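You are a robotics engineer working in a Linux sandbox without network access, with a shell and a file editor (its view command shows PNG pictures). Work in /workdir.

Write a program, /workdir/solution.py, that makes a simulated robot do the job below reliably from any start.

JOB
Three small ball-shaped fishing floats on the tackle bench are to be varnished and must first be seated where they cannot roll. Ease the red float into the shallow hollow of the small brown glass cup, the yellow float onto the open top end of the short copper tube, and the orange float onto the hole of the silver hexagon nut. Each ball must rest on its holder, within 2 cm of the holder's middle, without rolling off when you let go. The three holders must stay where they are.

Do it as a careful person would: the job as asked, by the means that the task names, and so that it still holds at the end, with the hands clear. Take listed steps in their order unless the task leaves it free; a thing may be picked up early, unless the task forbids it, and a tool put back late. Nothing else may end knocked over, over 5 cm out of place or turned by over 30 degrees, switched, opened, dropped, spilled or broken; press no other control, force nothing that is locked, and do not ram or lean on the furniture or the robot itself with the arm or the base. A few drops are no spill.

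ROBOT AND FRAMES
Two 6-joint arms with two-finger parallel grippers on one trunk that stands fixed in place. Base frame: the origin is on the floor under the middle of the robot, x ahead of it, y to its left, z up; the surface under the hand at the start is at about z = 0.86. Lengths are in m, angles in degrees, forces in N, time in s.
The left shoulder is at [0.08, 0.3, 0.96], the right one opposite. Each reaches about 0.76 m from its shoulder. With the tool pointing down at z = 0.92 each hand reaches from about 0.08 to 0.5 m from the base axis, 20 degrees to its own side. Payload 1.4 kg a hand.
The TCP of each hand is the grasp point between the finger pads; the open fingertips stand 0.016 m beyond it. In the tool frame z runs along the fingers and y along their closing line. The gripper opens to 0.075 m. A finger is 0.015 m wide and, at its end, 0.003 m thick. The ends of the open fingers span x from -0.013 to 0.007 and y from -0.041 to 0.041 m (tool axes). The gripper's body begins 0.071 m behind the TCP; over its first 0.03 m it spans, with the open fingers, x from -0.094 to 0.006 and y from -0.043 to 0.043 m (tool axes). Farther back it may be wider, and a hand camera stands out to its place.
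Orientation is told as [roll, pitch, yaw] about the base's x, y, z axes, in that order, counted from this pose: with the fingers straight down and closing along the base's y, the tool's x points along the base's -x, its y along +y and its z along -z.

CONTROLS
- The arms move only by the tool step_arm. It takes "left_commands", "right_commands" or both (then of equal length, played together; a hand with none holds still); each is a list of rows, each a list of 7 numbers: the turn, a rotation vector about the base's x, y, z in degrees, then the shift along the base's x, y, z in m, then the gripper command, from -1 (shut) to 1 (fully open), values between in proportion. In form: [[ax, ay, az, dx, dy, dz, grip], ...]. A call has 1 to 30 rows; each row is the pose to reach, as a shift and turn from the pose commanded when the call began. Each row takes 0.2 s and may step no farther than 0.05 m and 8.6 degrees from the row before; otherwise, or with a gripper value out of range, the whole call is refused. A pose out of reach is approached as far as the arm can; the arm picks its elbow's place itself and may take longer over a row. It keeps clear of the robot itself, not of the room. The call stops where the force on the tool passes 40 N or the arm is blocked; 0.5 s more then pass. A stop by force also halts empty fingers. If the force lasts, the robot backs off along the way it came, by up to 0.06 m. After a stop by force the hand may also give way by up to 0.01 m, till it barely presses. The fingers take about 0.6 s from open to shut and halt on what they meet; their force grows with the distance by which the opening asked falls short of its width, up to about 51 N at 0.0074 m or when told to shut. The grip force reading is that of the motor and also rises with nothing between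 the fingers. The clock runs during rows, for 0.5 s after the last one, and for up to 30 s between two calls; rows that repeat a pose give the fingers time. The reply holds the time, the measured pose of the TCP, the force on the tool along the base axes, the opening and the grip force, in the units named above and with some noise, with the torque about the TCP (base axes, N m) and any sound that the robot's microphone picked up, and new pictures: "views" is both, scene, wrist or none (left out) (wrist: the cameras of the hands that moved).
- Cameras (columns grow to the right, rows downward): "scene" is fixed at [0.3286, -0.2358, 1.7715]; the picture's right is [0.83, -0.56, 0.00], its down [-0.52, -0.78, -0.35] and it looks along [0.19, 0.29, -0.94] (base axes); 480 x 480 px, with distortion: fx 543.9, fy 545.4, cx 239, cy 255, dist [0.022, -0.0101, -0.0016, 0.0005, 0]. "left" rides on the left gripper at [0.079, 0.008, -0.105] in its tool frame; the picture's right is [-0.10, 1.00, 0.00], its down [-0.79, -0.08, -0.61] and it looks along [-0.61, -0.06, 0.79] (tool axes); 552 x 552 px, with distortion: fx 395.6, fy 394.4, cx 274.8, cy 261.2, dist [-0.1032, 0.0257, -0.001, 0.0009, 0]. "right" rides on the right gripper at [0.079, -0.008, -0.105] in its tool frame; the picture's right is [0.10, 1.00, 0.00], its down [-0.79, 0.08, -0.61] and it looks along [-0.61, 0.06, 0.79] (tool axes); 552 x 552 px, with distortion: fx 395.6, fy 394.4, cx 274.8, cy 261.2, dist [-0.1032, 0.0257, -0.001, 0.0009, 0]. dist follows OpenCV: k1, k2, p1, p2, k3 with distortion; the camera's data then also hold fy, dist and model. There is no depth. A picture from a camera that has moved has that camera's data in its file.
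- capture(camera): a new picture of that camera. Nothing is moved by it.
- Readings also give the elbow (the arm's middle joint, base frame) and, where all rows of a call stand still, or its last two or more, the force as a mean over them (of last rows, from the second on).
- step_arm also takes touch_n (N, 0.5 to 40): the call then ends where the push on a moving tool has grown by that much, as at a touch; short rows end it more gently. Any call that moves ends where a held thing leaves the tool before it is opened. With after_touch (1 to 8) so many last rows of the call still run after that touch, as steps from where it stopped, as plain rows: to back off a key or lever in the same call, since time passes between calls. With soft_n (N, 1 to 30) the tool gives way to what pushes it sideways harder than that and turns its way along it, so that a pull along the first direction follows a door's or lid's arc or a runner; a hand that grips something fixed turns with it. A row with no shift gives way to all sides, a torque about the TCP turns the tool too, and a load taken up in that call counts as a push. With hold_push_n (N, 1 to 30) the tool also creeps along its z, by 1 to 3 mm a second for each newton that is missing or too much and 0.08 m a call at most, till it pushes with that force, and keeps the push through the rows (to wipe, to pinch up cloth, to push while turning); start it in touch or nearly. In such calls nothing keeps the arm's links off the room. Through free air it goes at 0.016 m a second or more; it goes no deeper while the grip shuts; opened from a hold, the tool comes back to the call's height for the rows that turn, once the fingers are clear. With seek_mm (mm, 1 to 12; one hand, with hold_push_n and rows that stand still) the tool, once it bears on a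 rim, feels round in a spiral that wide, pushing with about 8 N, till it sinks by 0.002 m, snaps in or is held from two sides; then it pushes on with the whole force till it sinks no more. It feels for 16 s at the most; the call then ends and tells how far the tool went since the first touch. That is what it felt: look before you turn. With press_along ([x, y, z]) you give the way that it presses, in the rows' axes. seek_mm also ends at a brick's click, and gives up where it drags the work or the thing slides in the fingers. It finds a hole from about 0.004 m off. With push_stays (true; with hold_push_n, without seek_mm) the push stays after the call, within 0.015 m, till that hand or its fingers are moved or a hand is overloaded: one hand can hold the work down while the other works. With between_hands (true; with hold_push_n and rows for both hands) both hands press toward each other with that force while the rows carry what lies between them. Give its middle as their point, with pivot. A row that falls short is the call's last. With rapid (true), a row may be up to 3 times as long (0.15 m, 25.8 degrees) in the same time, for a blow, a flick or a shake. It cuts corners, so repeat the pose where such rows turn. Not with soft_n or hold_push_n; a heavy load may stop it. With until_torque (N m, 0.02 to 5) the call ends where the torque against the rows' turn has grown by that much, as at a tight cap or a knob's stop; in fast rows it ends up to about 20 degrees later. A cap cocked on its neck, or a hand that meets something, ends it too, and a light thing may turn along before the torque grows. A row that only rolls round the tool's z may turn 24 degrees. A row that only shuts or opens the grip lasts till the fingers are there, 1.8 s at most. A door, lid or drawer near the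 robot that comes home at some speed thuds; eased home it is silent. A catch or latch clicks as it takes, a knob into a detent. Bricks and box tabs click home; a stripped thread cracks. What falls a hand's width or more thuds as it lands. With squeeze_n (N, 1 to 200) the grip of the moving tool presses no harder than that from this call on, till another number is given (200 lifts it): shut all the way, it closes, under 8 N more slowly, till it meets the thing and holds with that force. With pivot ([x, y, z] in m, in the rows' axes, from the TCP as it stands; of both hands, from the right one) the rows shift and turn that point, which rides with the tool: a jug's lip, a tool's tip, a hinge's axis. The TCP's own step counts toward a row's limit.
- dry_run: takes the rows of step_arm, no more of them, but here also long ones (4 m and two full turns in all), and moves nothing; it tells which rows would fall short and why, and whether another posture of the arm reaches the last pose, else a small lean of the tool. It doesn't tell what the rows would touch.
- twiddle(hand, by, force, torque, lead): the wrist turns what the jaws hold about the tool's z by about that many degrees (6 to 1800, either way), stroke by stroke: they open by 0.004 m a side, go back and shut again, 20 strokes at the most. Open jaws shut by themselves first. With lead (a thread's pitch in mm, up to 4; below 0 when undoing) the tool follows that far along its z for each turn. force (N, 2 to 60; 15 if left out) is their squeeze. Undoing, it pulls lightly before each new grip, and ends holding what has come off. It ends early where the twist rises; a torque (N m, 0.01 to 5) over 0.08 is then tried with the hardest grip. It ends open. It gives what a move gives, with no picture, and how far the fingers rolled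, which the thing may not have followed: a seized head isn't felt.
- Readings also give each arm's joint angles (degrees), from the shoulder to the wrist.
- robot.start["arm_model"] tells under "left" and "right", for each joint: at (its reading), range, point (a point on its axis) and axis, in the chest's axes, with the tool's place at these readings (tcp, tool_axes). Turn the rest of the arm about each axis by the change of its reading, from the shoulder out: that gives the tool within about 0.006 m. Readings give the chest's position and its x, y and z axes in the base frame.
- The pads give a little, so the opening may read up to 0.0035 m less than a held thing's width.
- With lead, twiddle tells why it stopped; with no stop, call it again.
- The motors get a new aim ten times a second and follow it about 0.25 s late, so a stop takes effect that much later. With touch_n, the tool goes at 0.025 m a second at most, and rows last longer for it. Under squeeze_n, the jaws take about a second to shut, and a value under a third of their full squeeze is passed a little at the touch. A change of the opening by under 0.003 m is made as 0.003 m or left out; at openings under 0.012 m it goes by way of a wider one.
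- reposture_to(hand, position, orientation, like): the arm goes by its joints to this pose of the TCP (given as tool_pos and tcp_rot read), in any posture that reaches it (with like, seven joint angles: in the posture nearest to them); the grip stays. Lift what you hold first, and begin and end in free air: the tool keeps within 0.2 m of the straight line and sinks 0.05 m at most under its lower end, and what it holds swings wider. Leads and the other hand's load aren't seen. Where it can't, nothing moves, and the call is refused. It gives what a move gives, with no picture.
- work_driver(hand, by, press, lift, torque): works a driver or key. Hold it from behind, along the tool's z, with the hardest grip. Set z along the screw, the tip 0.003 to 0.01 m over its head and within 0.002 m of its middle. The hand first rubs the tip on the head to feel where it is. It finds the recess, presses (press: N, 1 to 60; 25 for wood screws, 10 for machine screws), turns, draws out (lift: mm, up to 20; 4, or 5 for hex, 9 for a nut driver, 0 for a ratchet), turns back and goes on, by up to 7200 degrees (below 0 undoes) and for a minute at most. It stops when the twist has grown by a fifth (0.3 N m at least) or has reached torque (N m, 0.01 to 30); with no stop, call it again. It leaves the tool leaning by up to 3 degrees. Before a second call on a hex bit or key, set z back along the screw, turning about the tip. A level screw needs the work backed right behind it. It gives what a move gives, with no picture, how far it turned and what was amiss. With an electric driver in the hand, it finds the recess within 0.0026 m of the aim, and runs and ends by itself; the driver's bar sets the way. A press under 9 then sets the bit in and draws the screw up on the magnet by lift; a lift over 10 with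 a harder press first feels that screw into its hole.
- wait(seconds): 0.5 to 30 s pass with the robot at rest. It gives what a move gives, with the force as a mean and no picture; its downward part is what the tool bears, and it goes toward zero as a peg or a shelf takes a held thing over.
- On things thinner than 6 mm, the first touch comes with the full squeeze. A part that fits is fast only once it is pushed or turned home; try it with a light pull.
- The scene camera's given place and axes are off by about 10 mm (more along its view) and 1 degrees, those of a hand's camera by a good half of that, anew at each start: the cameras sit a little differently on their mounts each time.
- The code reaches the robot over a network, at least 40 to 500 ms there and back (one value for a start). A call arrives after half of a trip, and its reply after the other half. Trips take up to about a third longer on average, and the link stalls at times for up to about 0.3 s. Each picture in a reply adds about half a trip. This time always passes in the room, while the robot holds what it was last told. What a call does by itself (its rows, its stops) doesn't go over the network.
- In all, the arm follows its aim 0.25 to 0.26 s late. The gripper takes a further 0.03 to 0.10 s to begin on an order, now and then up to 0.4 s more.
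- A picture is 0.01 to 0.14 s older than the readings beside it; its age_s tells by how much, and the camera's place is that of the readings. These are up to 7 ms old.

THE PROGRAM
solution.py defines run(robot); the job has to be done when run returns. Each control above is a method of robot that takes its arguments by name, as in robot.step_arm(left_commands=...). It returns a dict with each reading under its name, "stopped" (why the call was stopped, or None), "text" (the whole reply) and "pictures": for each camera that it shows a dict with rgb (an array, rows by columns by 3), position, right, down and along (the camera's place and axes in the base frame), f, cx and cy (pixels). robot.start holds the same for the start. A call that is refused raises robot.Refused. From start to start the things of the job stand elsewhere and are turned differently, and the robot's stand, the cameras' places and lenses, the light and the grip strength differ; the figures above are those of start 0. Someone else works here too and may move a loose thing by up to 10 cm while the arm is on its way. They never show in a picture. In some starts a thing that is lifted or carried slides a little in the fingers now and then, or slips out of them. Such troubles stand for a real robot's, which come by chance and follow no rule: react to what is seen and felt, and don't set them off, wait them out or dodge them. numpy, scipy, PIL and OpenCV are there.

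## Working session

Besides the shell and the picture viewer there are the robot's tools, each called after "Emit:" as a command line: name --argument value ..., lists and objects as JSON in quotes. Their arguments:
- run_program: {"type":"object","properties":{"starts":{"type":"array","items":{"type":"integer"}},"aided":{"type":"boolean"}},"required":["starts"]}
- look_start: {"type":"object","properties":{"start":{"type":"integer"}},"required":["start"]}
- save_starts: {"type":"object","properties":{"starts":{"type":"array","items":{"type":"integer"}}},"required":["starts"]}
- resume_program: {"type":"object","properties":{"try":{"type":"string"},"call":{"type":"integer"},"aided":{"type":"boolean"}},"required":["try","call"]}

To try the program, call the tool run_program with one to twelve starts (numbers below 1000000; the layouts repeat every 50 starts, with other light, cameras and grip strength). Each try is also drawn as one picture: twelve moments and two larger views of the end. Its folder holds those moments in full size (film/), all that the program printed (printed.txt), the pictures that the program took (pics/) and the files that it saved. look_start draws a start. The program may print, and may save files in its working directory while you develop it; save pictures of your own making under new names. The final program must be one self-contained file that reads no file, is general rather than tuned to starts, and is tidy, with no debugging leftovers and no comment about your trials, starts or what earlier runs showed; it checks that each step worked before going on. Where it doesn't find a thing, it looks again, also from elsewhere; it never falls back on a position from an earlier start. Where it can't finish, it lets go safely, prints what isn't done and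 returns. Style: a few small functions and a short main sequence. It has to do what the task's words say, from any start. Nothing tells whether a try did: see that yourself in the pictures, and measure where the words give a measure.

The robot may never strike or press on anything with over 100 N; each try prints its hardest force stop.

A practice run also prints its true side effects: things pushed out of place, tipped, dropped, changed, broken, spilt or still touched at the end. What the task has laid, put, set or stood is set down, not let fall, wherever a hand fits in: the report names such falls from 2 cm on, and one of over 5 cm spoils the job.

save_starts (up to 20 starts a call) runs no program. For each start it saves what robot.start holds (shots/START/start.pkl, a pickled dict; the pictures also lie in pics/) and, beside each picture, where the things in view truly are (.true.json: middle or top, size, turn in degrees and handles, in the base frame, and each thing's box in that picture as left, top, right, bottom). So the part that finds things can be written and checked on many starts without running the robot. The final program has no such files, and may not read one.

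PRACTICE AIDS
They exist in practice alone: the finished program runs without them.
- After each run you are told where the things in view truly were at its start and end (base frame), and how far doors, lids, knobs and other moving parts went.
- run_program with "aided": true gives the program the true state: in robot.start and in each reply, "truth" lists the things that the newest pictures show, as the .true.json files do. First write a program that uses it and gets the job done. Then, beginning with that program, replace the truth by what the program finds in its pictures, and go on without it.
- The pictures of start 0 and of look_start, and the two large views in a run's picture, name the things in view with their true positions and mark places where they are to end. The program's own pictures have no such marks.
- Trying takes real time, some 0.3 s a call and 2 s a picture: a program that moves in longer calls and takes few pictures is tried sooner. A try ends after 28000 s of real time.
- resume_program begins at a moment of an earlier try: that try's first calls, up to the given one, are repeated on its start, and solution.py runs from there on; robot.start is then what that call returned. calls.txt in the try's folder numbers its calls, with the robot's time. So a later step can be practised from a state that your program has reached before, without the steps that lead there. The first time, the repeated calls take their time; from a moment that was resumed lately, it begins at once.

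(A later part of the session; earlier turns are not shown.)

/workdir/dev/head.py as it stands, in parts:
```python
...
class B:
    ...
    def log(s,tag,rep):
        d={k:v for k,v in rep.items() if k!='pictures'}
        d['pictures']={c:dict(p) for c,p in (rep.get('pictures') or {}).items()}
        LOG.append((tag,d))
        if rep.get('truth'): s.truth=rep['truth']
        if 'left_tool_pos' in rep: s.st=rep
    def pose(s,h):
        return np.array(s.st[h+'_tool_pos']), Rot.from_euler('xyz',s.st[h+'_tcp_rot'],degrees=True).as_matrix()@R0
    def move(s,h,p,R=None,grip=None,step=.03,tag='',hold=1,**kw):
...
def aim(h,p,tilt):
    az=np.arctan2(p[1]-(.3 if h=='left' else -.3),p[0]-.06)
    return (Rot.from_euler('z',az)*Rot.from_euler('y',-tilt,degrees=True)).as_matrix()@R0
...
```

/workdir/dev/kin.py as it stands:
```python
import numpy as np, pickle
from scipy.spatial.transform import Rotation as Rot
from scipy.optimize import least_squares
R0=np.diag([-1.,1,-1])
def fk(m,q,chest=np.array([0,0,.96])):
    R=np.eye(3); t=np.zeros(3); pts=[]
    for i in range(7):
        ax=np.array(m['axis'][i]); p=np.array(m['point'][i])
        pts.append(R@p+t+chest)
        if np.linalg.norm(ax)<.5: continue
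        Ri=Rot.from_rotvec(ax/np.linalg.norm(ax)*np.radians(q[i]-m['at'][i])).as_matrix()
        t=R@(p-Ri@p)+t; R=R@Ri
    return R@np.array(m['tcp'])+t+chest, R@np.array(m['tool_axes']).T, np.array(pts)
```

Emit:
run_program --starts '[0]'

```text
start 0: the program ran to its end; ended at 70 s after 50 calls; force stops 0; side effects: none; picture: runs/003_start0/film.png
truly, at the start (base frame, m): bobber middle [0.513, 0.017, 0.876], turned -57.0 degrees; copper coupler middle [0.602, 0.207, 0.877], turned -142.0 degrees; bobber middle [0.456, -0.014, 0.876], turned -118.0 degrees; caster cup middle [0.583, 0.07, 0.866], turned -81.0 degrees; bobber middle [0.442, -0.264, 0.876], turned -61.0 degrees; hex nut middle [0.623, -0.211, 0.865], turned -179.0 degrees; paint brush middle [0.456, 0.18, 0.868], turned 90.0 degrees; sanding block middle [0.496, 0.4, 0.875], turned 90.0 degrees; reel cloth middle [0.42, -0.41, 0.86], its own corners [[0.513, -0.507, 0.86], [0.506, -0.307, 0.86], [0.327, -0.313, 0.86], [0.334, -0.513, 0.86]], 100% lying open; spooler crank middle [0.62, 0.316, 0.977], turned to 0.0 degrees (shut 0.0, open 360.0); reel spool middle [0.42, 0.59, 0.878], turned -90.0 degrees; right top tackle chest drawer middle [0.564, -0.159, 0.703], slid to 0.0 (shut 0.0, open 0.385); reel spool middle [0.42, 0.68, 0.878], turned -90.0 degrees; varnish tin middle [0.706, -0.36, 0.895], turned 0.0 degrees; middle second tackle chest drawer middle [0.565, 0.255, 0.517], slid to 0.0 (shut 0.0, open 0.385); battery pack middle [0.82, 0.28, 0.905], turned 0.0 degrees
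truly, at the end (base frame, m): bobber middle [0.513, 0.017, 0.876], turned -57.0 degrees; copper coupler middle [0.602, 0.207, 0.877], turned -142.0 degrees; bobber middle [0.456, -0.014, 0.876], turned -118.0 degrees; caster cup middle [0.583, 0.07, 0.866], turned -81.0 degrees; bobber middle [0.442, -0.264, 0.876], turned -61.0 degrees; hex nut middle [0.623, -0.211, 0.865], turned -179.0 degrees; reel cloth middle [0.42, -0.41, 0.86], its own corners [[0.513, -0.507, 0.86], [0.506, -0.307, 0.86], [0.327, -0.313, 0.86], [0.334, -0.513, 0.86]], 100% lying open; charger switch middle [0.7, -0.04, 0.879], turned to -0.0 degrees (shut 0.0, open 50.0); paint brush middle [0.456, 0.18, 0.868], turned 90.0 degrees; spooler crank middle [0.62, 0.316, 0.977], turned to 0.0 degrees (shut 0.0, open 360.0); battery pack middle [0.82, 0.2, 0.905], turned 0.0 degrees; battery pack middle [0.82, 0.28, 0.905], turned 0.0 degrees; right top tackle chest drawer middle [0.564, -0.159, 0.703], slid to 0.0 (shut 0.0, open 0.385); sanding block middle [0.496, 0.4, 0.875], turned 90.0 degrees; battery pack middle [0.77, -0.24, 0.905], turned 0.0 degrees; pack charger cord middle [0.906, -0.134, 0.89]
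truly, parts that move: spooler crank turns from 0 (shut) to 360 (open) degrees: 0 at the start, 0 to 0 on the way, 0 at the end; right top tackle chest drawer slides from 0 (shut) to 385 (open) mm: 0 at the start, 0 to 0 on the way, 0 at the end; middle second tackle chest drawer slides from 0 (shut) to 385 (open) mm: 0 at the start, 0 to 0 on the way, 0 at the end; charger switch turns from 0 (shut) to 50 (open) degrees: -0 at the start, -0 to -0 on the way, -0 at the end
] 1 1 {} cum [  4.   0. -12.] got [  2.6  -0.5 -10.7] q [24.1, 56.4, 0.0, 27.5, 58.2, 89.8, 0.3] F [-5.8, 3.6, -1.9] dt 1.3 None
d [2. 0. 0.] 1 1 {} cum [  6.   0. -12.] got [  4.8  -0.8 -10.4] q [24.0, 58.0, 0.0, 24.4, 59.7, 89.8, 0.3] F [-5.3, 2.9, -2.1] dt 1.3 None
d [2. 0. 0.] 1 1 {} cum [  8.   0. -12.] got [  6.6  -1.  -10.9] q [24.0, 60.1, 0.0, 20.3, 61.6, 89.8, 0.3] F [-4.0, 2.4, 0.2] dt 1.3 None
d [2. 0. 0.] 1 1 {} cum [ 10.   0. -12.] got [  6.8  -0.5 -10.9] q [23.9, 60.1, 0.0, 20.3, 61.6, 89.8, 0.3] F [-3.4, 2.3, -0.8] dt 1.3 None
d [-2.  0.  0.] 1 1 {} cum [  8.   0. -12.] got [  6.8  -0.5 -10.9] q [23.9, 60.1, 0.0, 20.3, 61.6, 89.8, 0.3] F [-3.6, 2.0, -1.3] dt 1.2 None
d [-2.  0.  0.] 1 1 {} cum [  6.   0. -12.] got [  5.8  -1.3 -11.2] q [24.0, 60.2, 0.0, 20.1, 61.9, 89.8, 0.3] F [1.6, -0.5, 0.8] dt 1.2 None
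d [-2.  0.  0.] 1 1 {} cum [  4.   0. -12.] got [  1.7   0.6 -28.6] q [24.1, 58.8, 0.0, 26.1, 59.6, 89.8, 0.3] F [6.2, -3.5, 1.6] dt 1.3 None
d [-2.  0.  0.] 1 1 {} cum [  2.   0. -12.] got [  1.3   0.5 -25.1] q [24.1, 57.6, 0.0, 27.7, 58.6, 89.8, 0.3] F [7.0, -3.1, 1.7] dt 1.3 None
d [-2.  0.  0.] 1 1 {} cum [  0.   0. -12.] got [ -1.2   0.8 -25. ] q [24.1, 55.8, 0.0, 31.1, 57.0, 89.8, 0.3] F [7.2, -3.4, 2.2] dt 1.3 None
d [0. 2. 0.] 1 1 {} cum [  0.   2. -12.] got [ -0.9   1.2 -24.8] q [24.1, 55.8, 0.0, 31.2, 56.9, 89.8, 0.3] F [6.1, -2.6, 1.9] dt 1.3 None
d [0. 2. 0.] 1 1 {} cum [  0.   4. -12.] got [ -1.6   3.1 -24.8] q [24.0, 54.8, 0.0, 33.1, 56.0, 89.8, 0.3] F [11.1, -5.2, 3.7] dt 1.3 None
d [0. 2. 0.] 1 1 {} cum [  0.   6. -12.] got [ -1.4   3.7 -24.7] q [23.9, 54.4, 0.0, 33.7, 55.6, 89.8, 0.2] F [6.6, -3.4, 1.7] dt 1.2 None
d [0. 2. 0.] 1 1 {} cum [  0.   8. -12.] got [ -1.1   4.7 -24.5] q [23.8, 54.4, 0.0, 33.8, 55.6, 89.7, 0.0] F [6.4, -3.6, 1.6] dt 1.3 None
d [0. 2. 0.] 1 1 {} cum [  0.  10. -12.] got [ -1.7   7.2 -24.2] q [23.6, 53.9, 0.0, 34.5, 55.4, 89.7, -0.1] F [6.5, -4.0, 2.3] dt 1.2 None
d [0. 0. 0.] 1 1 {} cum [  0.  10. -12.] got [ -1.7   7.2 -24.2] q [23.6, 53.9, 0.0, 34.5, 55.4, 89.7, -0.1] F [7.4, -3.7, 2.3] dt 1.3 None
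{'stopped': None, 'text': "left hand would fall short: row 1, 2 (row 1: the arm can't take that pose from this posture; short by 0.089 m and 0.0 degrees; no clear posture reaches the last pose from here)", 'left hand would fall short': "row 1, 2 (row 1: the arm can't take that pose from this posture; short by 0.089 m and 0.0 degrees; no clear posture reaches the last pose from here)", 'pictures': {}}
```

```bash
cd /workdir; cat $(ls -d runs/* | tail -1)/printed.txt | sed 's/  */ /g' | cut -c1-900
```

```text
raise left err mm [-2.5 -0.3 -0.5] rot None F [-2.2, 0.7, -2.6] w 0.075 None
go left err mm [-4.6 8.9 6.2] rot [-0.5 0.5 1.1] F [-6.5, 3.1, -1.2] w 0.075 None
d [0. 0. 0.] 1 1 {} cum [0. 0. 0.] got [ 0.3 -0.4 1. ] q [24.1, 59.6, 0.0, 18.2, 64.3, 89.8, 0.7] F [-3.2, 2.1, -0.3] dt 1.3 None
d [0. 0. 0.] 1 1 {} cum [0. 0. 0.] got [ 0.3 -0.4 1. ] q [24.1, 59.6, 0.0, 18.2, 64.3, 89.8, 0.7] F [-1.9, 2.9, 0.9] dt 1.2 None
d [0. 0. 0.] 1 1 {} cum [0. 0. 0.] got [ 0.3 -0.4 1. ] q [24.1, 59.6, 0.0, 18.2, 64.3, 89.8, 0.7] F [-2.6, 1.6, -0.4] dt 1.3 None
d [ 0. 0. -2.] 1 1 {} cum [ 0. 0. -2.] got [ -1.4 0.6 -15.1] q [24.1, 58.6, 0.0, 23.4, 61.9, 89.8, 0.6] F [7.3, -2.6, 0.7] dt 1.2 None
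d [ 0. 0. -2.] 1 1 {} cum [ 0. 0. -4.] got [ -0.6 0.2 -12.6] q [24.1, 58.6, 0.0, 23.0, 61.9, 89.8, 0.6] F [0.8, -0.6, 0.7] dt 1.3 None
d [ 0. 0. -2.] 1 1 {} cum [ 0. 0. -6.] got [ -0.8 0.4 -20.7] q [24.1, 58.2, 0.0, 25.4, 60.5, 89.8, 0.6] F [6.4, -2.7, 0.6] dt 1.3 None
d [ 0. 0. -2.] 1 1 {} cum [ 0. 0. -8.] got [ -0.6 0.2 -21.7] q [24.1, 57.3, 0.0, 27.4, 59.2, 89.8, 0.6] F [7.8, -3.1, 1.7] dt 1.3 None
d [ 0. 0. -2.] 1 1 {} cum [ 0. 0. -10.] got [ -1. 0.3 -24.2] q [24.1, 56.8, 0.0, 29.0, 58.2, 89.8, 0.6] F [6.9, -3.2, 0.7] dt 1.3 None
d [ 0. 0. -2.] 1 1 {} cum [ 0. 0. -12.] got [ -0.6 0.6 -26.5] q [24.1, 56.3, 0.0, 30.5, 57.2, 89.7, 0.6] F [7.1, -3.7, 2.0] dt 1.2 None
d [ 0. 0. -2.] 1 1 {} cum [ 0. 0. -14.] got [ -0.6 0.5 -27.8] q [24.1, 55.9, 0.0, 31.5, 56.5, 89.8, 0.6] F [7.4, -3.8, 0.5] dt 1.4 None
d [ 0. 0. -2.] 1 1 {} cum [ 0. 0. -16.] got [ -0.8 0.3 -29.3] q [24.1, 55.4, 0.0, 32.9, 55.6, 89.8, 0.6] F [7.0, -3.8, 2.0] dt 1.2 None
d [0. 0. 0.] 1 1 {} cum [ 0. 0. -16.] got [ -0.8 0.3 -29.4] q [24.1, 55.4, 0.0, 32.9, 55.6, 89.8, 0.6] F [7.5, -3.0, 1.4] dt 1.3 None
d [0. 0. 0.] 1 8 {} cum [ 0. 0. -16.] got [ -0.8 0.3 -29.4] q [24.1, 55.4, 0.0, 32.9, 55.6, 89.8, 0.6] F [7.1, -3.3, 1.7] dt 2.6 None
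d [0. 0. 2.] 1 1 {} cum [ 0. 0. -14.] got [ -0.8 0.6 -29.4] q [24.1, 55.4, 0.0, 33.0, 55.6, 89.8, 0.5] F [0.6, -0.4, -1.4] dt 1.3 None
d [0. 0. 2.] 1 1 {} cum [ 0. 0. -12.] got [ 0.5 0.4 -20.5] q [24.1, 55.4, 0.0, 31.3, 56.4, 89.7, 0.5] F [-2.4, 1.9, -2.0] dt 1.2 None
d [0. 0. 2.] 1 1 {} cum [ 0. 0. -10.] got [ 0.1 0.3 -12.8] q [24.1, 55.3, 0.0, 29.8, 57.5, 89.8, 0.5] F [-8.3, 3.6, -3.3] dt 1.4 None
d [0. 0. 2.] 1 1 {} cum [ 0. 0. -8.] got [-0.3 0.2 -7.6] q [24.1, 55.4, 0.0, 28.6, 58.3, 89.8, 0.5] F [-6.6, 2.8, -2.5] dt 1.3 None
d [0. 0. 2.] 1 1 {} cum [ 0. 0. -6.] got [ 0.1 0.1 -6. ] q [24.1, 55.9, 0.0, 27.3, 59.1, 89.8, 0.5] F [-7.1, 4.0, -2.3] dt 1.2 None
d [0. 0. 2.] 1 1 {} cum [ 0. 0. -4.] got [ 0.1 0.2 -4.3] q [24.1, 56.5, 0.0, 25.6, 60.1, 89.8, 0.5] F [-5.8, 2.7, -1.3] dt 1.3 None
d [0. 0. 2.] 1 1 {} cum [ 0. 0. -2.] got [ 0.3 0.1 -1.4] q [24.1, 57.7, 0.0, 22.5, 61.8, 89.8, 0.5] F [-5.8, 2.2, -0.7] dt 1.3 None
d [0. 0. 2.] 1 1 {} cum [0. 0. 0.] got [ 0.4 0.4 -0.5] q [24.1, 58.5, 0.0, 20.8, 62.9, 89.7, 0.5] F [-2.7, 1.8, -0.5] dt 1.2 None
d [ 0. 0. -20.] 2 1 {} cum [ 0. 0. -20.] got [ -0.3 0.6 -34.2] q [24.1, 55.1, 0.0, 34.7, 54.3, 89.8, 0.5] F [11.0, -5.0, 0.9] dt 1.5 None
d [0. 0. 0.] 1 1 {} cum [ 0. 0. -20.] got [ -0.3 0.6 -34.6] q [24.1, 55.1, 0.0, 34.7, 54.3, 89.8, 0.5] F [6.3, -3.8, 1.8] dt 1.2 None
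d [ 0. 0. -20.] 8 1 {} cum [ 0. 0. -40.] got [ -1.1 0.5 -53.3] q [24.1, 52.5, 0.0, 43.9, 47.4, 89.8, 0.5] F [8.2, -2.8, 1.3] dt 2.7 None
d [0. 0. 0.] 1 1 {} cum [ 0. 0. -40.] got [ -1.1 0.5 -53.3] q [24.1, 52.5, 0.0, 43.9, 47.4, 89.8, 0.5] F [7.7, -2.8, 0.9] dt 1.3 None
d [ 0. 0. -10.] 1 1 {'touch_n': 5} cum [ 0. 0. -50.] got [ -0.1 0.6 -56.2] q [24.1, 52.4, 0.0, 44.8, 46.4, 89.7, 0.6] F [9.9, -3.8, 1.1] dt 1.2 stopped in row 1 (left hand): the force on the tool changed by as much as was asked; the commanded pose now lies on the row's line, as far along as the tool got
d [ 0. 0. -1.] 1 1 {} cum [ 0. 0. -51.] got [ -0.4 0.1 -59. ] q [24.2, 52.4, 0.0, 45.5, 45.8, 89.8, 0.3] F [2.7, -1.4, 0.7] dt 1.3 None
d [ 0. 0. -1.] 1 1 {} cum [ 0. 0. -52.] got [ -0.8 0.5 -63.4] q [24.1, 52.3, 0.0, 46.4, 45.2, 89.8, 0.3] F [5.2, -2.1, 0.8] dt 1.3 None
d [ 0. 0. 40.] 2 1 {} cum [ 0. 0. -12.] got [ 0.2 0.3 -8.6] q [24.1, 54.0, 0.0, 31.7, 56.2, 89.8, 0.3] F [-6.3, 3.7, -1.7] dt 1.5 None
d [0. 0. 0.] 1 1 {} cum [ 0. 0. -12.] got [ 0.2 0.3 -8.6] q [24.1, 53.9, 0.0, 31.7, 56.2, 89.8, 0.3] F [-6.2, 3.5, -2.4] dt 1.3 None
d [2. 0. 0.] 1 1 {} cum [ 2. 0. -12.] got [ 1.4 -0.2 -10. ] q [24.1, 55.3, 0.0, 29.5, 57.3, 89.8, 0.3] F [1.4, -0.5, 1.5] dt 1.2 None
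d [2. 0. 0.] 1 1 {} cum [ 4. 0. -12.] got [ 2.6 -0.5 -10.7] q [24.1, 56.4, 0.0, 27.5, 58.2, 89.8, 0.3] F [-5.8, 3.6, -1.9] dt 1.3 None
d [2. 0. 0.] 1 1 {} cum [ 6. 0. -12.] got [ 4.8 -0.8 -10.4] q [24.0, 58.0, 0.0, 24.4, 59.7, 89.8, 0.3] F [-5.3, 2.9, -2.1] dt 1.3 None
d [2. 0. 0.] 1 1 {} cum [ 8. 0. -12.] got [ 6.6 -1. -10.9] q [24.0, 60.1, 0.0, 20.3, 61.6, 89.8, 0.3] F [-4.0, 2.4, 0.2] dt 1.3 None
d [2. 0. 0.] 1 1 {} cum [ 10. 0. -12.] got [ 6.8 -0.5 -10.9] q [23.9, 60.1, 0.0, 20.3, 61.6, 89.8, 0.3] F [-3.4, 2.3, -0.8] dt 1.3 None
d [-2. 0. 0.] 1 1 {} cum [ 8. 0. -12.] got [ 6.8 -0.5 -10.9] q [23.9, 60.1, 0.0, 20.3, 61.6, 89.8, 0.3] F [-3.6, 2.0, -1.3] dt 1.2 None
d [-2. 0. 0.] 1 1 {} cum [ 6. 0. -12.] got [ 5.8 -1.3 -11.2] q [24.0, 60.2, 0.0, 20.1, 61.9, 89.8, 0.3] F [1.6, -0.5, 0.8] dt 1.2 None
d [-2. 0. 0.] 1 1 {} cum [ 4. 0. -12.] got [ 1.7 0.6 -28.6] q [24.1, 58.8, 0.0, 26.1, 59.6, 89.8, 0.3] F [6.2, -3.5, 1.6] dt 1.3 None
d [-2. 0. 0.] 1 1 {} cum [ 2. 0. -12.] got [ 1.3 0.5 -25.1] q [24.1, 57.6, 0.0, 27.7, 58.6, 89.8, 0.3] F [7.0, -3.1, 1.7] dt 1.3 None
d [-2. 0. 0.] 1 1 {} cum [ 0. 0. -12.] got [ -1.2 0.8 -25. ] q [24.1, 55.8, 0.0, 31.1, 57.0, 89.8, 0.3] F [7.2, -3.4, 2.2] dt 1.3 None
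d [0. 2. 0.] 1 1 {} cum [ 0. 2. -12.] got [ -0.9 1.2 -24.8] q [24.1, 55.8, 0.0, 31.2, 56.9, 89.8, 0.3] F [6.1, -2.6, 1.9] dt 1.3 None
d [0. 2. 0.] 1 1 {} cum [ 0. 4. -12.] got [ -1.6 3.1 -24.8] q [24.0, 54.8, 0.0, 33.1, 56.0, 89.8, 0.3] F [11.1, -5.2, 3.7] dt 1.3 None
d [0. 2. 0.] 1 1 {} cum [ 0. 6. -12.] got [ -1.4 3.7 -24.7] q [23.9, 54.4, 0.0, 33.7, 55.6, 89.8, 0.2] F [6.6, -3.4, 1.7] dt 1.2 None
d [0. 2. 0.] 1 1 {} cum [ 0. 8. -12.] got [ -1.1 4.7 -24.5] q [23.8, 54.4, 0.0, 33.8, 55.6, 89.7, 0.0] F [6.4, -3.6, 1.6] dt 1.3 None
d [0. 2. 0.] 1 1 {} cum [ 0. 10. -12.] got [ -1.7 7.2 -24.2] q [23.6, 53.9, 0.0, 34.5, 55.4, 89.7, -0.1] F [6.5, -4.0, 2.3] dt 1.2 None
d [0. 0. 0.] 1 1 {} cum [ 0. 10. -12.] got [ -1.7 7.2 -24.2] q [23.6, 53.9, 0.0, 34.5, 55.4, 89.7, -0.1] F [7.4, -3.7, 2.3] dt 1.3 None
{'stopped': None, 'text': "left hand would fall short: row 1, 2 (row 1: the arm can't take that pose from this posture; short by 0.089 m and 0.0 degrees; no clear posture reaches the last pose from here)", 'left hand would fall short': "row 1, 2 (row 1: the arm can't take that pose from this posture; short by 0.089 m and 0.0 degrees; no clear posture reaches the last pose from here)", 'pictures': {}}
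```

```bash
cd /workdir; python3 - <<'E'
import pickle,numpy as np
L=pickle.load(open('runs/002_start0/log.pkl','rb'))
for k,(tag,d) in enumerate(L):
    if not d.get('truth'): continue
    h='left' if k<32 else 'right'
    p=np.array(d[h+'_tool_pos'])
    bs=[t for t in d['truth'] if t['name']=='bobber']
    t=min(bs,key=lambda t:np.linalg.norm(p-t['centre']))
    if tag.startswith(('lower','open','away','shut','over')):
        ho=min([t for t in d['truth'] if t['name'] in('hex nut','caster cup','copper coupler')],key=lambda t:np.linalg.norm(p-t['centre']))
        print(k,tag,p,t['centre'],t['yaw'],t['tilt'],t['foot_top_z'],ho['centre'],ho['tilt'],d[h+'_wrist_force'],d[h+'_moment'],d[h+'_grasp_force'])
print(L[-3][1]['text'][:200]); print(L[-3][1].keys())
E
```

```text
7 shut [ 0.4561 -0.0134  0.8897] [0.459, -0.009, 0.876] -116.0 0 [0.86, 0.892] [0.583, 0.07, 0.866] 0 [0.3, 0.6, 0.5] [0.04, 0.02, 0.0] 13.2
9 over [0.5783 0.0705 0.9634] [0.582, 0.071, 0.951] -102.0 8 [0.933, 0.97] [0.583, 0.07, 0.866] 0 [-6.4, 2.7, -1.6] [0.04, 0.0, -0.02] 13.3
10 lower0.04 [0.5819 0.0682 0.9405] [0.586, 0.069, 0.929] -102.0 9 [0.91, 0.948] [0.583, 0.07, 0.866] 0 [-0.5, -0.2, 1.1] [0.02, 0.03, 0.01] 13.6
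11 lower0.015 [0.5791 0.0689 0.9069] [0.583, 0.071, 0.895] -102.0 8 [0.876, 0.914] [0.583, 0.07, 0.866] 0 [3.5, -2.1, 1.6] [0.05, 0.03, 0.01] 13.4
12 lower0.008 [0.5792 0.068  0.9058] [0.583, 0.07, 0.894] -102.0 8 [0.875, 0.913] [0.583, 0.07, 0.866] 0 [0.9, -0.6, 1.5] [0.04, 0.02, -0.02] 13.5
13 lower0.003 [0.58   0.0674 0.9026] [0.584, 0.07, 0.891] -102.0 9 [0.872, 0.91] [0.583, 0.07, 0.866] 0 [-1.0, -0.6, 1.8] [0.03, 0.01, -0.02] 13.8
14 lower0 [0.5837 0.0662 0.9006] [0.588, 0.069, 0.889] -99.0 4 [0.872, 0.907] [0.584, 0.069, 0.866] 0 [3.9, -1.4, 3.7] [0.13, 0.14, 0.0] 12.3
15 open [0.5844 0.0665 0.9009] [0.589, 0.068, 0.888] -97.0 0 [0.872, 0.904] [0.584, 0.069, 0.866] 0 [2.5, -1.5, 0.5] [0.02, 0.03, 0.0] 0.0
16 away [0.5779 0.0687 0.9771] [0.589, 0.068, 0.888] -97.0 0 [0.872, 0.904] [0.584, 0.069, 0.866] 0 [-5.1, 3.3, -2.4] [-0.03, -0.04, 0.0] 0.2
21 shut [0.5145 0.0157 0.8909] [0.515, 0.021, 0.876] -56.0 0 [0.86, 0.892] [0.584, 0.069, 0.866] 0 [1.0, -0.3, 0.5] [0.01, 0.02, 0.0] 11.8
23 over [0.5971 0.209  0.9741] [0.598, 0.21, 0.961] -34.0 6 [0.943, 0.98] [0.602, 0.207, 0.877] 0 [-12.3, 1.7, -3.4] [0.05, 0.0, 0.01] 11.9
24 lower0.04 [0.605  0.2059 0.9661] [0.606, 0.209, 0.953] -34.0 7 [0.935, 0.972] [0.602, 0.207, 0.877] 0 [-1.2, 0.5, 1.2] [0.0, 0.06, 0.0] 11.9
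25 lower0.015 [0.6014 0.2046 0.9251] [0.603, 0.208, 0.912] -34.0 6 [0.893, 0.93] [0.602, 0.207, 0.877] 0 [4.6, -0.7, 0.7] [-0.03, 0.05, 0.01] 11.6
26 lower0.008 [0.6013 0.2045 0.9251] [0.603, 0.208, 0.912] -34.0 6 [0.893, 0.93] [0.602, 0.207, 0.877] 0 [4.8, 0.0, 1.0] [0.01, 0.11, -0.03] 11.7
27 lower0.003 [0.6014 0.2042 0.9251] [0.603, 0.208, 0.912] -34.0 6 [0.893, 0.93] [0.602, 0.207, 0.877] 0 [7.2, -0.3, 4.0] [0.04, 0.12, -0.02] 12.2
28 lower0 [0.6032 0.2031 0.9247] [0.604, 0.207, 0.911] -34.0 5 [0.893, 0.93] [0.603, 0.207, 0.877] 0 [6.6, -0.7, 3.8] [-0.01, 0.16, -0.06] 11.9
29 open [0.6035 0.2038 0.9247] [0.606, 0.207, 0.91] -34.0 0 [0.894, 0.926] [0.603, 0.207, 0.877] 0 [0.8, -0.4, 0.7] [0.0, 0.03, 0.05] 0.0
30 away [0.5966 0.2009 1.0134] [0.606, 0.207, 0.91] -34.0 0 [0.894, 0.926] [0.603, 0.207, 0.877] 0 [0.0, 0.4, -0.5] [0.02, -0.03, 0.0] 0.0
36 shut [ 0.4433 -0.2636  0.8817] [0.442, -0.265, 0.876] -62.0 0 [0.86, 0.892] [0.623, -0.211, 0.865] 0 [-0.2, -0.1, 0.8] [-0.04, 0.01, 0.02] 12.0
38 over [ 0.6248 -0.2136  0.966 ] [0.623, -0.216, 0.953] -61.0 12 [0.933, 0.973] [0.623, -0.211, 0.865] 0 [-8.5, -0.9, -2.8] [0.0, -0.06, -0.02] 10.4
39 lower0.04 [ 0.6248 -0.2077  0.9373] [0.622, -0.211, 0.924] -61.0 12 [0.905, 0.944] [0.623, -0.211, 0.865] 0 [0.8, -0.5, 1.2] [-0.02, 0.09, 0.04] 10.9
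40 lower0.015 [ 0.6273 -0.2059  0.9186] [0.625, -0.209, 0.906] -61.0 13 [0.886, 0.926] [0.623, -0.211, 0.865] 0 [0.6, -0.3, 1.8] [-0.01, 0.03, 0.05] 10.2
41 lower0.008 [ 0.6252 -0.2072  0.9019] [0.623, -0.209, 0.889] -61.0 12 [0.869, 0.909] [0.623, -0.211, 0.865] 0 [1.7, -0.2, 1.5] [-0.01, 0.05, 0.01] 10.9
42 lower0.003 [ 0.6261 -0.208   0.9018] [0.624, -0.209, 0.889] -61.0 12 [0.869, 0.909] [0.624, -0.211, 0.865] 0 [0.8, 0.6, 1.7] [-0.07, 0.18, 0.01] 10.3
43 lower0 [ 0.6264 -0.209   0.9021] [0.624, -0.209, 0.889] -61.0 13 [0.869, 0.909] [0.624, -0.211, 0.865] 0 [5.6, 1.4, 3.1] [-0.08, 0.14, -0.05] 11.0
44 open [ 0.6264 -0.209   0.902 ] [0.629, -0.208, 0.886] -61.0 0 [0.87, 0.902] [0.624, -0.211, 0.865] 0 [1.3, 1.3, 2.0] [0.07, -0.01, -0.01] 0.1
45 away [ 0.6224 -0.21    0.9849] [0.629, -0.208, 0.886] -61.0 0 [0.87, 0.902] [0.624, -0.211, 0.865] 0 [-7.9, -1.5, -2.6] [0.02, -0.04, -0.07] 0.0
time_s: 95.5
left_tool_pos: [0.3038, 0.2961, 0.9945]
left_tcp_rot: [-0.2, 0.8, 0.2]
left_wrist_force: [2.7, -0.5, 1.8]
left_mean force: [3.59, -0.87, 1.47]
left_moment: [-0.01, 0.0, 0.06]
left_grip_wi
dict_keys(['stopped', 'text', 'time_s', 'left_tool_pos', 'left_tcp_rot', 'left_wrist_force', 'left_mean force', 'left_moment', 'left_grip_width', 'left_grasp_force', 'left_joint angles', 'left_elbow', 'right_tool_pos', 'right_tcp_rot', 'right_wrist_force', 'right_mean force', 'right_moment', 'right_grip_width', 'right_grasp_force', 'right_joint angles', 'right_elbow', "right joints allow a turn about the tool's z of", 'chest position', 'chest axes', 'truth', 'pictures'])
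```

```bash
cd /workdir; python3 - <<'E'
head=open('dev/head.py').read()
open('solution.py','w').write(head+'''
def run(robot):
    b=B(robot); up=np.array([0,0,1.]); rng=np.random.default_rng(int(robot.start['pictures']['scene']['f']*10)); out=[]
    for h,p,tilt in (('left',[.60,.10,.99],45),('right',[.45,-.10,.99],30)):
        b.move(h,b.pose(h)[0]+.13*up,tag='raise')
        p=np.array(p); R=aim(h,p,tilt)
        b.move(h,p,R,tag='go')
        cum=np.zeros(3); rec=[(cum,0,b.st[h+'_joint angles'],b.pose(h))]
        for i in range(22):
            d=rng.normal(size=3); d*=rng.choice([.004,.008,.016,.025])/np.linalg.norm(d)
            for k in range(3):
                if abs(cum[k]+d[k])>.025: d[k]*=-1
            for rep_ in range(2):
                cum=cum+d; n=int(rng.choice([1,2,4]))
                rows=[[0,0,0,*map(float,d*k/n),1] for k in range(1,n+1)]; rows+=rows[-1:]
                rep=robot.step_arm(**{h+'_commands':rows}); b.log('r',rep)
                rec.append((cum,n,rep[h+'_joint angles'],b.pose(h)))
                if rep['stopped']: print(rep['stopped'])
                d=d*.4+rng.normal(size=3)*.001
        out.append((h,rec))
        p=np.array([.3,.3 if h=='left' else -.3,1.0]); b.move(h,p,aim(h,p,0),tag='home')
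    pickle.dump((robot.start['arm_model'],out),open('walk.pkl','wb'))
''')
E
```

```text
(no output)
```

Emit:
run_program --starts '[1,2,3]' --aided true

```text
start 1: the program ran to its end; ended at 127 s after 94 calls; force stops 0; side effects: none; picture: runs/004_start1/film.png
truly, at the start (base frame, m): bobber middle [0.515, 0.087, 0.876], turned -12.0 degrees; copper coupler middle [0.657, 0.291, 0.877], turned 92.0 degrees; bobber middle [0.445, 0.121, 0.876], turned -45.0 degrees; caster cup middle [0.617, 0.091, 0.866], turned -109.0 degrees; bobber middle [0.479, -0.142, 0.876], turned 74.0 degrees; hex nut middle [0.569, -0.045, 0.865], turned -52.0 degrees; reel cloth middle [0.42, -0.31, 0.86], its own corners [[0.513, -0.407, 0.86], [0.506, -0.207, 0.86], [0.327, -0.213, 0.86], [0.334, -0.413, 0.86]], 100% lying open; paint brush middle [0.38, 0.337, 0.868], turned 90.0 degrees; varnish tin middle [0.63, -0.203, 0.895], turned 0.0 degrees; middle top tackle chest drawer middle [0.565, 0.355, 0.702], slid to 0.0 (shut 0.0, open 0.385); right top tackle chest drawer middle [0.564, -0.059, 0.703], slid to 0.0 (shut 0.0, open 0.385); spooler crank middle [0.62, 0.416, 0.977], turned to 0.0 degrees (shut 0.0, open 360.0); dock lamp switch middle [0.745, -0.303, 0.938], turned to -0.0 degrees (shut 0.0, open 50.0); dock lamp middle [0.771, -0.274, 1.0], turned -90.0 degrees; battery pack middle [0.77, -0.14, 0.905], turned 0.0 degrees
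truly, at the end (base frame, m): bobber middle [0.515, 0.087, 0.876], turned -12.0 degrees; copper coupler middle [0.657, 0.291, 0.877], turned 92.0 degrees; bobber middle [0.445, 0.121, 0.876], turned -45.0 degrees; caster cup middle [0.617, 0.091, 0.866], turned -109.0 degrees; bobber middle [0.479, -0.142, 0.876], turned 74.0 degrees; hex nut middle [0.569, -0.045, 0.865], turned -52.0 degrees; paint brush middle [0.38, 0.337, 0.868], turned 90.0 degrees; reel cloth middle [0.42, -0.31, 0.86], its own corners [[0.513, -0.407, 0.86], [0.506, -0.207, 0.86], [0.327, -0.213, 0.86], [0.334, -0.413, 0.86]], 100% lying open; spooler crank middle [0.62, 0.416, 0.977], turned to 0.0 degrees (shut 0.0, open 360.0); varnish tin middle [0.63, -0.203, 0.895], turned 0.0 degrees; middle top tackle chest drawer middle [0.565, 0.355, 0.702], slid to 0.0 (shut 0.0, open 0.385); dock sign middle [0.42, -0.68, 0.88], turned -90.0 degrees; dock lamp switch middle [0.745, -0.303, 0.938], turned to -0.0 degrees (shut 0.0, open 50.0)
truly, parts that move: middle top tackle chest drawer slides from 0 (shut) to 385 (open) mm: 0 at the start, 0 to 0 on the way, 0 at the end; right top tackle chest drawer slides from 0 (shut) to 385 (open) mm: 0 at the start, 0 to 0 on the way, 0 at the end; spooler crank turns from 0 (shut) to 360 (open) degrees: 0 at the start, 0 to 0 on the way, 0 at the end; dock lamp switch turns from 0 (shut) to 50 (open) degrees: -0 at the start, -0 to -0 on the way, -0 at the end; charger switch turns from 0 (shut) to 50 (open) degrees: -0 at the start, -0 to -0 on the way, -0 at the end
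raise left err mm [ 0.2  0.5 -0.6] rot None F [-1.7, -0.7, -2.7] w 0.0749 None
go left err mm [-2.5  3.   3.3] rot [-0.4  0.   0.4] F [-3.9, 2.2, -0.2] w 0.0749 None
home left err mm [3.7 1.  6.5] rot [-0.4 -1.1 -0.1] F [2.1, -0.7, 1.3] w 0.0749 None
raise right err mm [ 2.9 -0.3 -3. ] rot None F [2.5, -0.6, 0.8] w 0.0749 None
go right err mm [-4.4  0.4 -2.4] rot [-0.3  1.8 -0.3] F [3.3, 2.1, 1.4] w 0.0749 None
home right err mm [3.5 1.3 4.9] rot [ 0.2 -1.   0.1] F [3.7, 2.0, 2.5] w 0.0749 None

start 2: the program ran to its end; ended at 124 s after 94 calls; force stops 0; side effects: none; picture: runs/004_start2/film.png
truly, at the start (base frame, m): bobber middle [0.412, -0.013, 0.876], turned -110.0 degrees; copper coupler middle [0.564, 0.179, 0.877], turned 173.0 degrees; bobber middle [0.516, 0.002, 0.876], turned 141.0 degrees; caster cup middle [0.557, -0.097, 0.866], turned 81.0 degrees; bobber middle [0.425, -0.22, 0.876], turned -5.0 degrees; hex nut middle [0.658, -0.183, 0.865], turned 58.0 degrees; reel cloth middle [0.42, -0.36, 0.86], its own corners [[0.513, -0.457, 0.86], [0.506, -0.257, 0.86], [0.327, -0.263, 0.86], [0.334, -0.463, 0.86]], 100% lying open; paint brush middle [0.441, 0.23, 0.868], turned 90.0 degrees; sanding block middle [0.481, 0.45, 0.875], turned 90.0 degrees; spooler crank middle [0.62, 0.366, 0.977], turned to 0.0 degrees (shut 0.0, open 360.0); varnish tin middle [0.691, -0.31, 0.895], turned 0.0 degrees; battery pack middle [0.77, -0.19, 0.905], turned 0.0 degrees; charger switch middle [0.7, 0.01, 0.879], turned to -0.0 degrees (shut 0.0, open 50.0); battery pack middle [0.82, 0.33, 0.905], turned 0.0 degrees; dock lamp switch middle [0.806, -0.41, 0.938], turned to -0.0 degrees (shut 0.0, open 50.0); battery pack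 middle [0.82, 0.25, 0.905], turned 0.0 degrees
truly, at the end (base frame, m): bobber middle [0.412, -0.013, 0.876], turned -110.0 degrees; copper coupler middle [0.564, 0.179, 0.877], turned 173.0 degrees; bobber middle [0.516, 0.002, 0.876], turned 141.0 degrees; caster cup middle [0.557, -0.097, 0.866], turned 81.0 degrees; bobber middle [0.425, -0.22, 0.876], turned -5.0 degrees; hex nut middle [0.658, -0.183, 0.865], turned 58.0 degrees; reel cloth middle [0.42, -0.36, 0.86], its own corners [[0.513, -0.457, 0.86], [0.506, -0.257, 0.86], [0.327, -0.263, 0.86], [0.334, -0.463, 0.86]], 100% lying open; paint brush middle [0.441, 0.23, 0.868], turned 90.0 degrees; sanding block middle [0.481, 0.45, 0.875], turned 90.0 degrees; spooler crank middle [0.62, 0.366, 0.977], turned to 0.0 degrees (shut 0.0, open 360.0); middle top tackle chest drawer middle [0.565, 0.305, 0.702], slid to 0.0 (shut 0.0, open 0.385); varnish tin middle [0.691, -0.31, 0.895], turned 0.0 degrees; right top tackle chest drawer middle [0.564, -0.109, 0.703], slid to 0.0 (shut 0.0, open 0.385)
truly, parts that move: spooler crank turns from 0 (shut) to 360 (open) degrees: 0 at the start, 0 to 0 on the way, 0 at the end; charger switch turns from 0 (shut) to 50 (open) degrees: -0 at the start, -0 to -0 on the way, -0 at the end; dock lamp switch turns from 0 (shut) to 50 (open) degrees: -0 at the start, -0 to -0 on the way, -0 at the end; middle top tackle chest drawer slides from 0 (shut) to 385 (open) mm: 0 at the start, 0 to 0 on the way, 0 at the end; right top tackle chest drawer slides from 0 (shut) to 385 (open) mm: 0 at the start, 0 to 0 on the way, 0 at the end
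raise left err mm [ -0.8   0.  -21. ] rot None F [-0.7, -0.6, -3.0] w 0.075 None
go left err mm [-1.4  3.4  5.8] rot [-0.3 -0.3  0.2] F [-3.0, 2.1, -1.0] w 0.075 None
home left err mm [3.6 0.1 6.2] rot [-0.4 -1.1  0.1] F [3.4, -1.4, 1.1] w 0.075 None
raise right err mm [-0.8 -0.4 -5.5] rot None F [-5.2, 1.0, -3.7] w 0.075 None
go right err mm [ 0.   0.7 -0.2] rot [ 0.3  0.3 -0.4] F [2.2, 1.3, 1.8] w 0.075 None
home right err mm [1.4 1.2 3.2] rot [ 0.3 -0.7  0.2] F [4.1, 1.6, 2.2] w 0.075 None

start 3: the program ran to its end; ended at 177 s after 94 calls; force stops 0; side effects: none; picture: runs/004_start3/film.png
truly, at the start (base frame, m): bobber middle [0.451, 0.014, 0.876], turned 16.0 degrees; copper coupler middle [0.707, 0.195, 0.877], turned -59.0 degrees; bobber middle [0.57, 0.056, 0.876], turned -122.0 degrees; caster cup middle [0.664, -0.086, 0.866], turned 159.0 degrees; bobber middle [0.575, -0.142, 0.876], turned -61.0 degrees; hex nut middle [0.697, -0.171, 0.865], turned -23.0 degrees; paint brush middle [0.48, 0.266, 0.868], turned 90.0 degrees; reel cloth middle [0.52, -0.36, 0.86], its own corners [[0.613, -0.457, 0.86], [0.606, -0.257, 0.86], [0.427, -0.263, 0.86], [0.434, -0.463, 0.86]], 100% lying open; sanding block middle [0.52, 0.486, 0.875], turned 90.0 degrees; middle top tackle chest drawer middle [0.665, 0.305, 0.702], slid to 0.0 (shut 0.0, open 0.385); varnish tin middle [0.73, -0.274, 0.895], turned 0.0 degrees; spooler crank middle [0.72, 0.366, 0.977], turned to 0.0 degrees (shut 0.0, open 360.0); right top tackle chest drawer middle [0.664, -0.109, 0.703], slid to 0.0 (shut 0.0, open 0.385)
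truly, at the end (base frame, m): bobber middle [0.451, 0.014, 0.876], turned 16.0 degrees; copper coupler middle [0.707, 0.195, 0.877], turned -59.0 degrees; bobber middle [0.57, 0.056, 0.876], turned -122.0 degrees; caster cup middle [0.664, -0.086, 0.866], turned 159.0 degrees; bobber middle [0.575, -0.142, 0.876], turned -61.0 degrees; hex nut middle [0.697, -0.171, 0.865], turned -23.0 degrees; paint brush middle [0.48, 0.266, 0.868], turned 90.0 degrees; reel cloth middle [0.52, -0.36, 0.86], its own corners [[0.613, -0.457, 0.86], [0.606, -0.257, 0.86], [0.427, -0.263, 0.86], [0.434, -0.463, 0.86]], 100% lying open; sanding block middle [0.52, 0.486, 0.875], turned 90.0 degrees; spooler crank middle [0.72, 0.366, 0.977], turned to 0.0 degrees (shut 0.0, open 360.0); varnish tin middle [0.73, -0.274, 0.895], turned 0.0 degrees
truly, parts that move: middle top tackle chest drawer slides from 0 (shut) to 385 (open) mm: 0 at the start, 0 to 0 on the way, 0 at the end; spooler crank turns from 0 (shut) to 360 (open) degrees: 0 at the start, 0 to 0 on the way, 0 at the end; right top tackle chest drawer slides from 0 (shut) to 385 (open) mm: 0 at the start, 0 to 0 on the way, 0 at the end; charger switch turns from 0 (shut) to 50 (open) degrees: -0 at the start, -0 to -0 on the way, -0 at the end
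raise left err mm [-0.8 -0.2 -4.5] rot None F [-9.0, -0.1, -4.7] w 0.075 None
go left err mm [-2.3  2.7  3.8] rot [-0.4  0.2  0.4] F [-7.7, 2.5, -1.8] w 0.075 None
home left err mm [ 2.4 -1.6 -9.1] rot [-0.   0.4  0.1] F [4.2, -1.4, 1.0] w 0.075 None
raise right err mm [-0.8 -0.9 -6.7] rot None F [-7.9, 1.2, -4.1] w 0.075 None
go right err mm [ 0.7 -0.1  2.1] rot [ 0.3 -0.3 -0.1] F [4.2, 1.9, 2.7] w 0.075 None
home right err mm [1.9 3.3 2.5] rot [ 0.4 -0.7 -0.3] F [3.8, -0.3, 1.3] w 0.075 None
```

```bash
cd /workdir; cat > dev/walk.py <<'E'
import sys; sys.path.insert(0,'dev')
from kin import *
import cv2
def ik(m,p,R,q0):
    idx=[0,1,3,4,5,6]
    def f(x):
        q=np.array(q0,float); q[idx]=x
        P,RR,_=fk(m,q)
        return np.r_[(P-p)*1000,Rot.from_matrix(RR@R.T).as_rotvec()*200]
    r=least_squares(f,np.array(q0)[idx]); return r.x
img=np.full((6*170,6*250,3),255,np.uint8); row=0
for s in (1,2,3):
    am,out=pickle.load(open(f'runs/004_start{s}/walk.pkl','rb'))
    for h,rec in out:
        m=am[h]
        cum=np.array([r[0] for r in rec]); P=np.array([r[3][0] for r in rec]); Q=np.array([r[2] for r in rec])[:,[0,1,3,4,5,6]]
        Rm=Rot.from_matrix([r[3][1] for r in rec]).mean().as_matrix()
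        p0=(P-cum).mean(0)
        C=np.array([ik(m,p0+c,Rm,r[2]) for c,r in zip(cum,rec)])
        dC=np.diff(C,axis=0); E=(Q-C)[1:]
        print(s,h,'pos err sd',np.round((P-cum-p0).std(0)*1000,1),'b',np.round([np.mean(E[:,j]*np.sign(dC[:,j])) for j in range(6)],2),'resid',np.round([np.std(E[:,j]-np.sign(dC[:,j])*np.mean(E[:,j]*np.sign(dC[:,j]))) for j in range(6)],2))
        for j in range(6):
            x0,y0=j*250+125,row*170+85
            cv2.line(img,(x0-120,y0),(x0+120,y0),(200,200,200)); cv2.line(img,(x0,y0-80),(x0,y0+80),(200,200,200))
            for k in range(1,len(dC)):
                rev=dC[k,j]*dC[k-1,j]<0
                cv2.circle(img,(int(x0+np.clip(dC[k,j]*25,-120,120)),int(y0-np.clip(E[k,j]*30,-80,80))),2,(0,0,255) if rev else (255,0,0),-1)
        row+=1
cv2.imwrite('dev/m0.png',img)
E
python3 dev/walk.py
```

```text
1 left pos err sd [1.  1.4 5.7] b [-0.17 -0.63 -0.46 -0.35 -0.23 -0.17] resid [0.13 0.44 0.25 0.27 0.25 0.15]
1 right pos err sd [1.4 1.1 3.1] b [-0.13 -0.53 -0.42 -0.31 -0.14 -0.18] resid [0.13 0.32 0.25 0.2  0.28 0.17]
2 left pos err sd [1.2 1.5 5.8] b [-0.16 -0.6  -0.45 -0.35 -0.19 -0.21] resid [0.13 0.45 0.26 0.3  0.18 0.17]
2 right pos err sd [0.9 1.4 3.4] b [-0.14 -0.59 -0.42 -0.33 -0.14 -0.17] resid [0.13 0.27 0.22 0.21 0.24 0.21]
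3 left pos err sd [1.  1.6 6.2] b [-0.15 -0.49 -0.46 -0.43 -0.15 -0.16] resid [0.15 0.51 0.31 0.28 0.18 0.23]
3 right pos err sd [1.1 1.2 3.7] b [-0.11 -0.5  -0.36 -0.37 -0.12 -0.18] resid [0.12 0.37 0.2  0.16 0.26 0.18]
```

View /workdir/dev/m0.png

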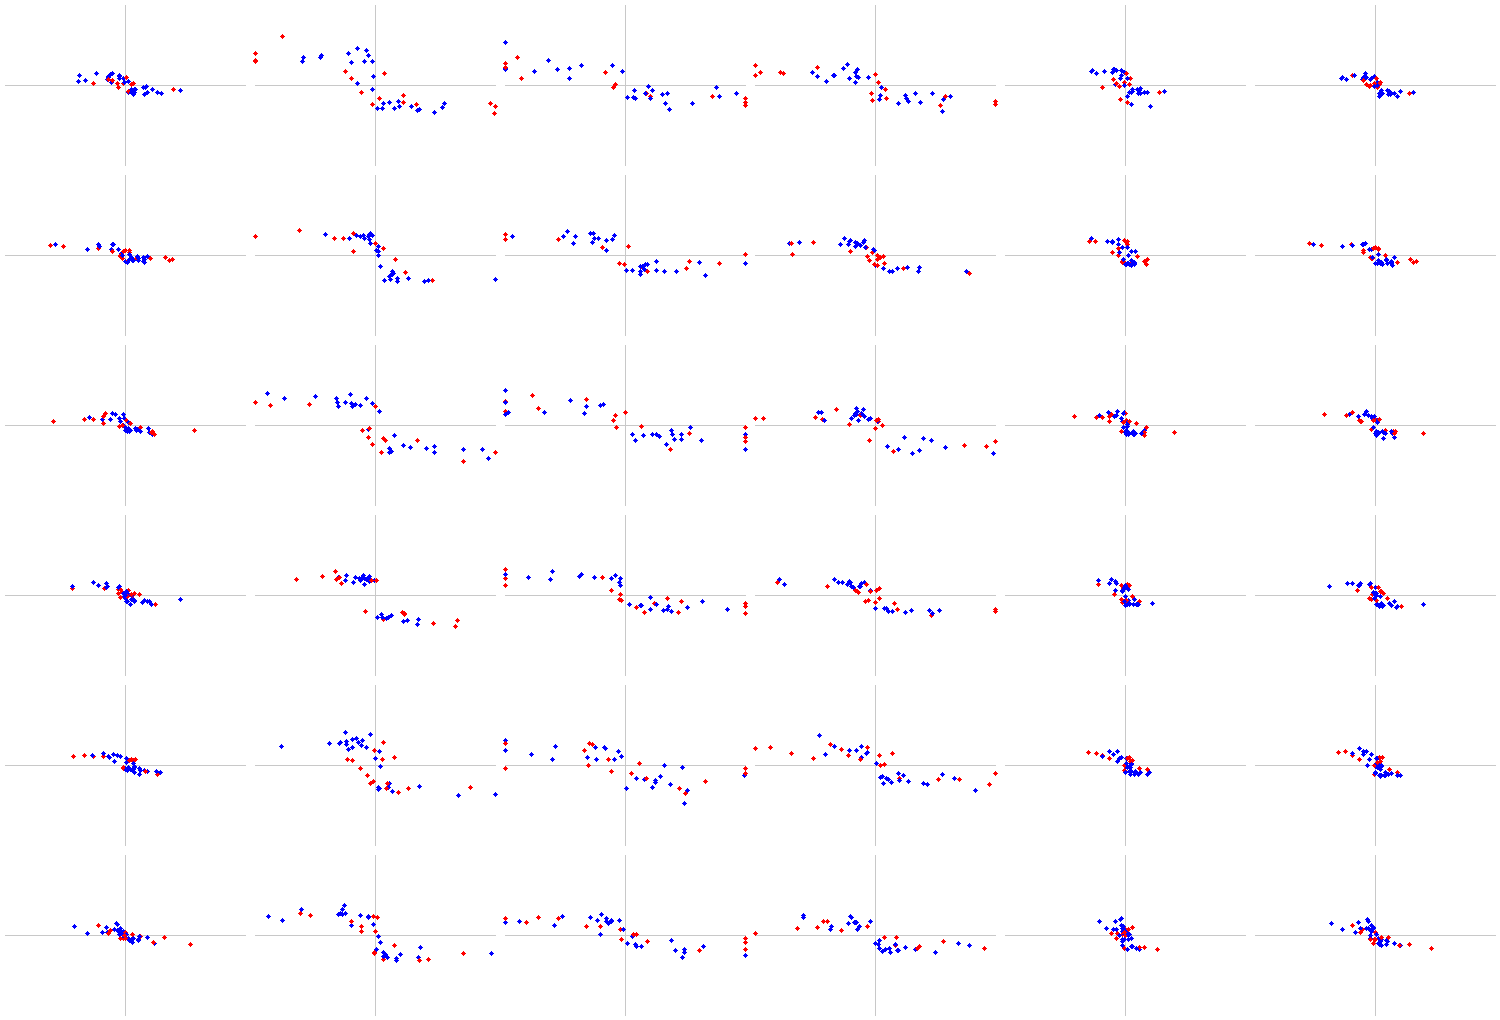

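```bash
cd /workdir; python3 - <<'E'
import cv2,numpy as np,json
rows=[]
for s in range(20):
    im=cv2.imread(f'shots/{s}/pics/000_scene.png'); t=json.load(open(f'shots/{s}/pics/000_scene.true.json'))['things']
    im=cv2.copyMakeBorder(im,30,30,30,30,cv2.BORDER_CONSTANT)
    r=[]
    for x in t[:6]:
        b=x['box']; c=(int((b[0]+b[2])/2)+30,int((b[1]+b[3])/2)+30)
        r.append(cv2.resize(im[c[1]-17:c[1]+17,c[0]-17:c[0]+17],(136,136),interpolation=cv2.INTER_CUBIC))
    rows.append(np.hstack(r))
cv2.imwrite('dev/m0.png',np.hstack([np.vstack(rows[:10]),np.vstack(rows[10:])]))
E
```

```text
(no output)
```

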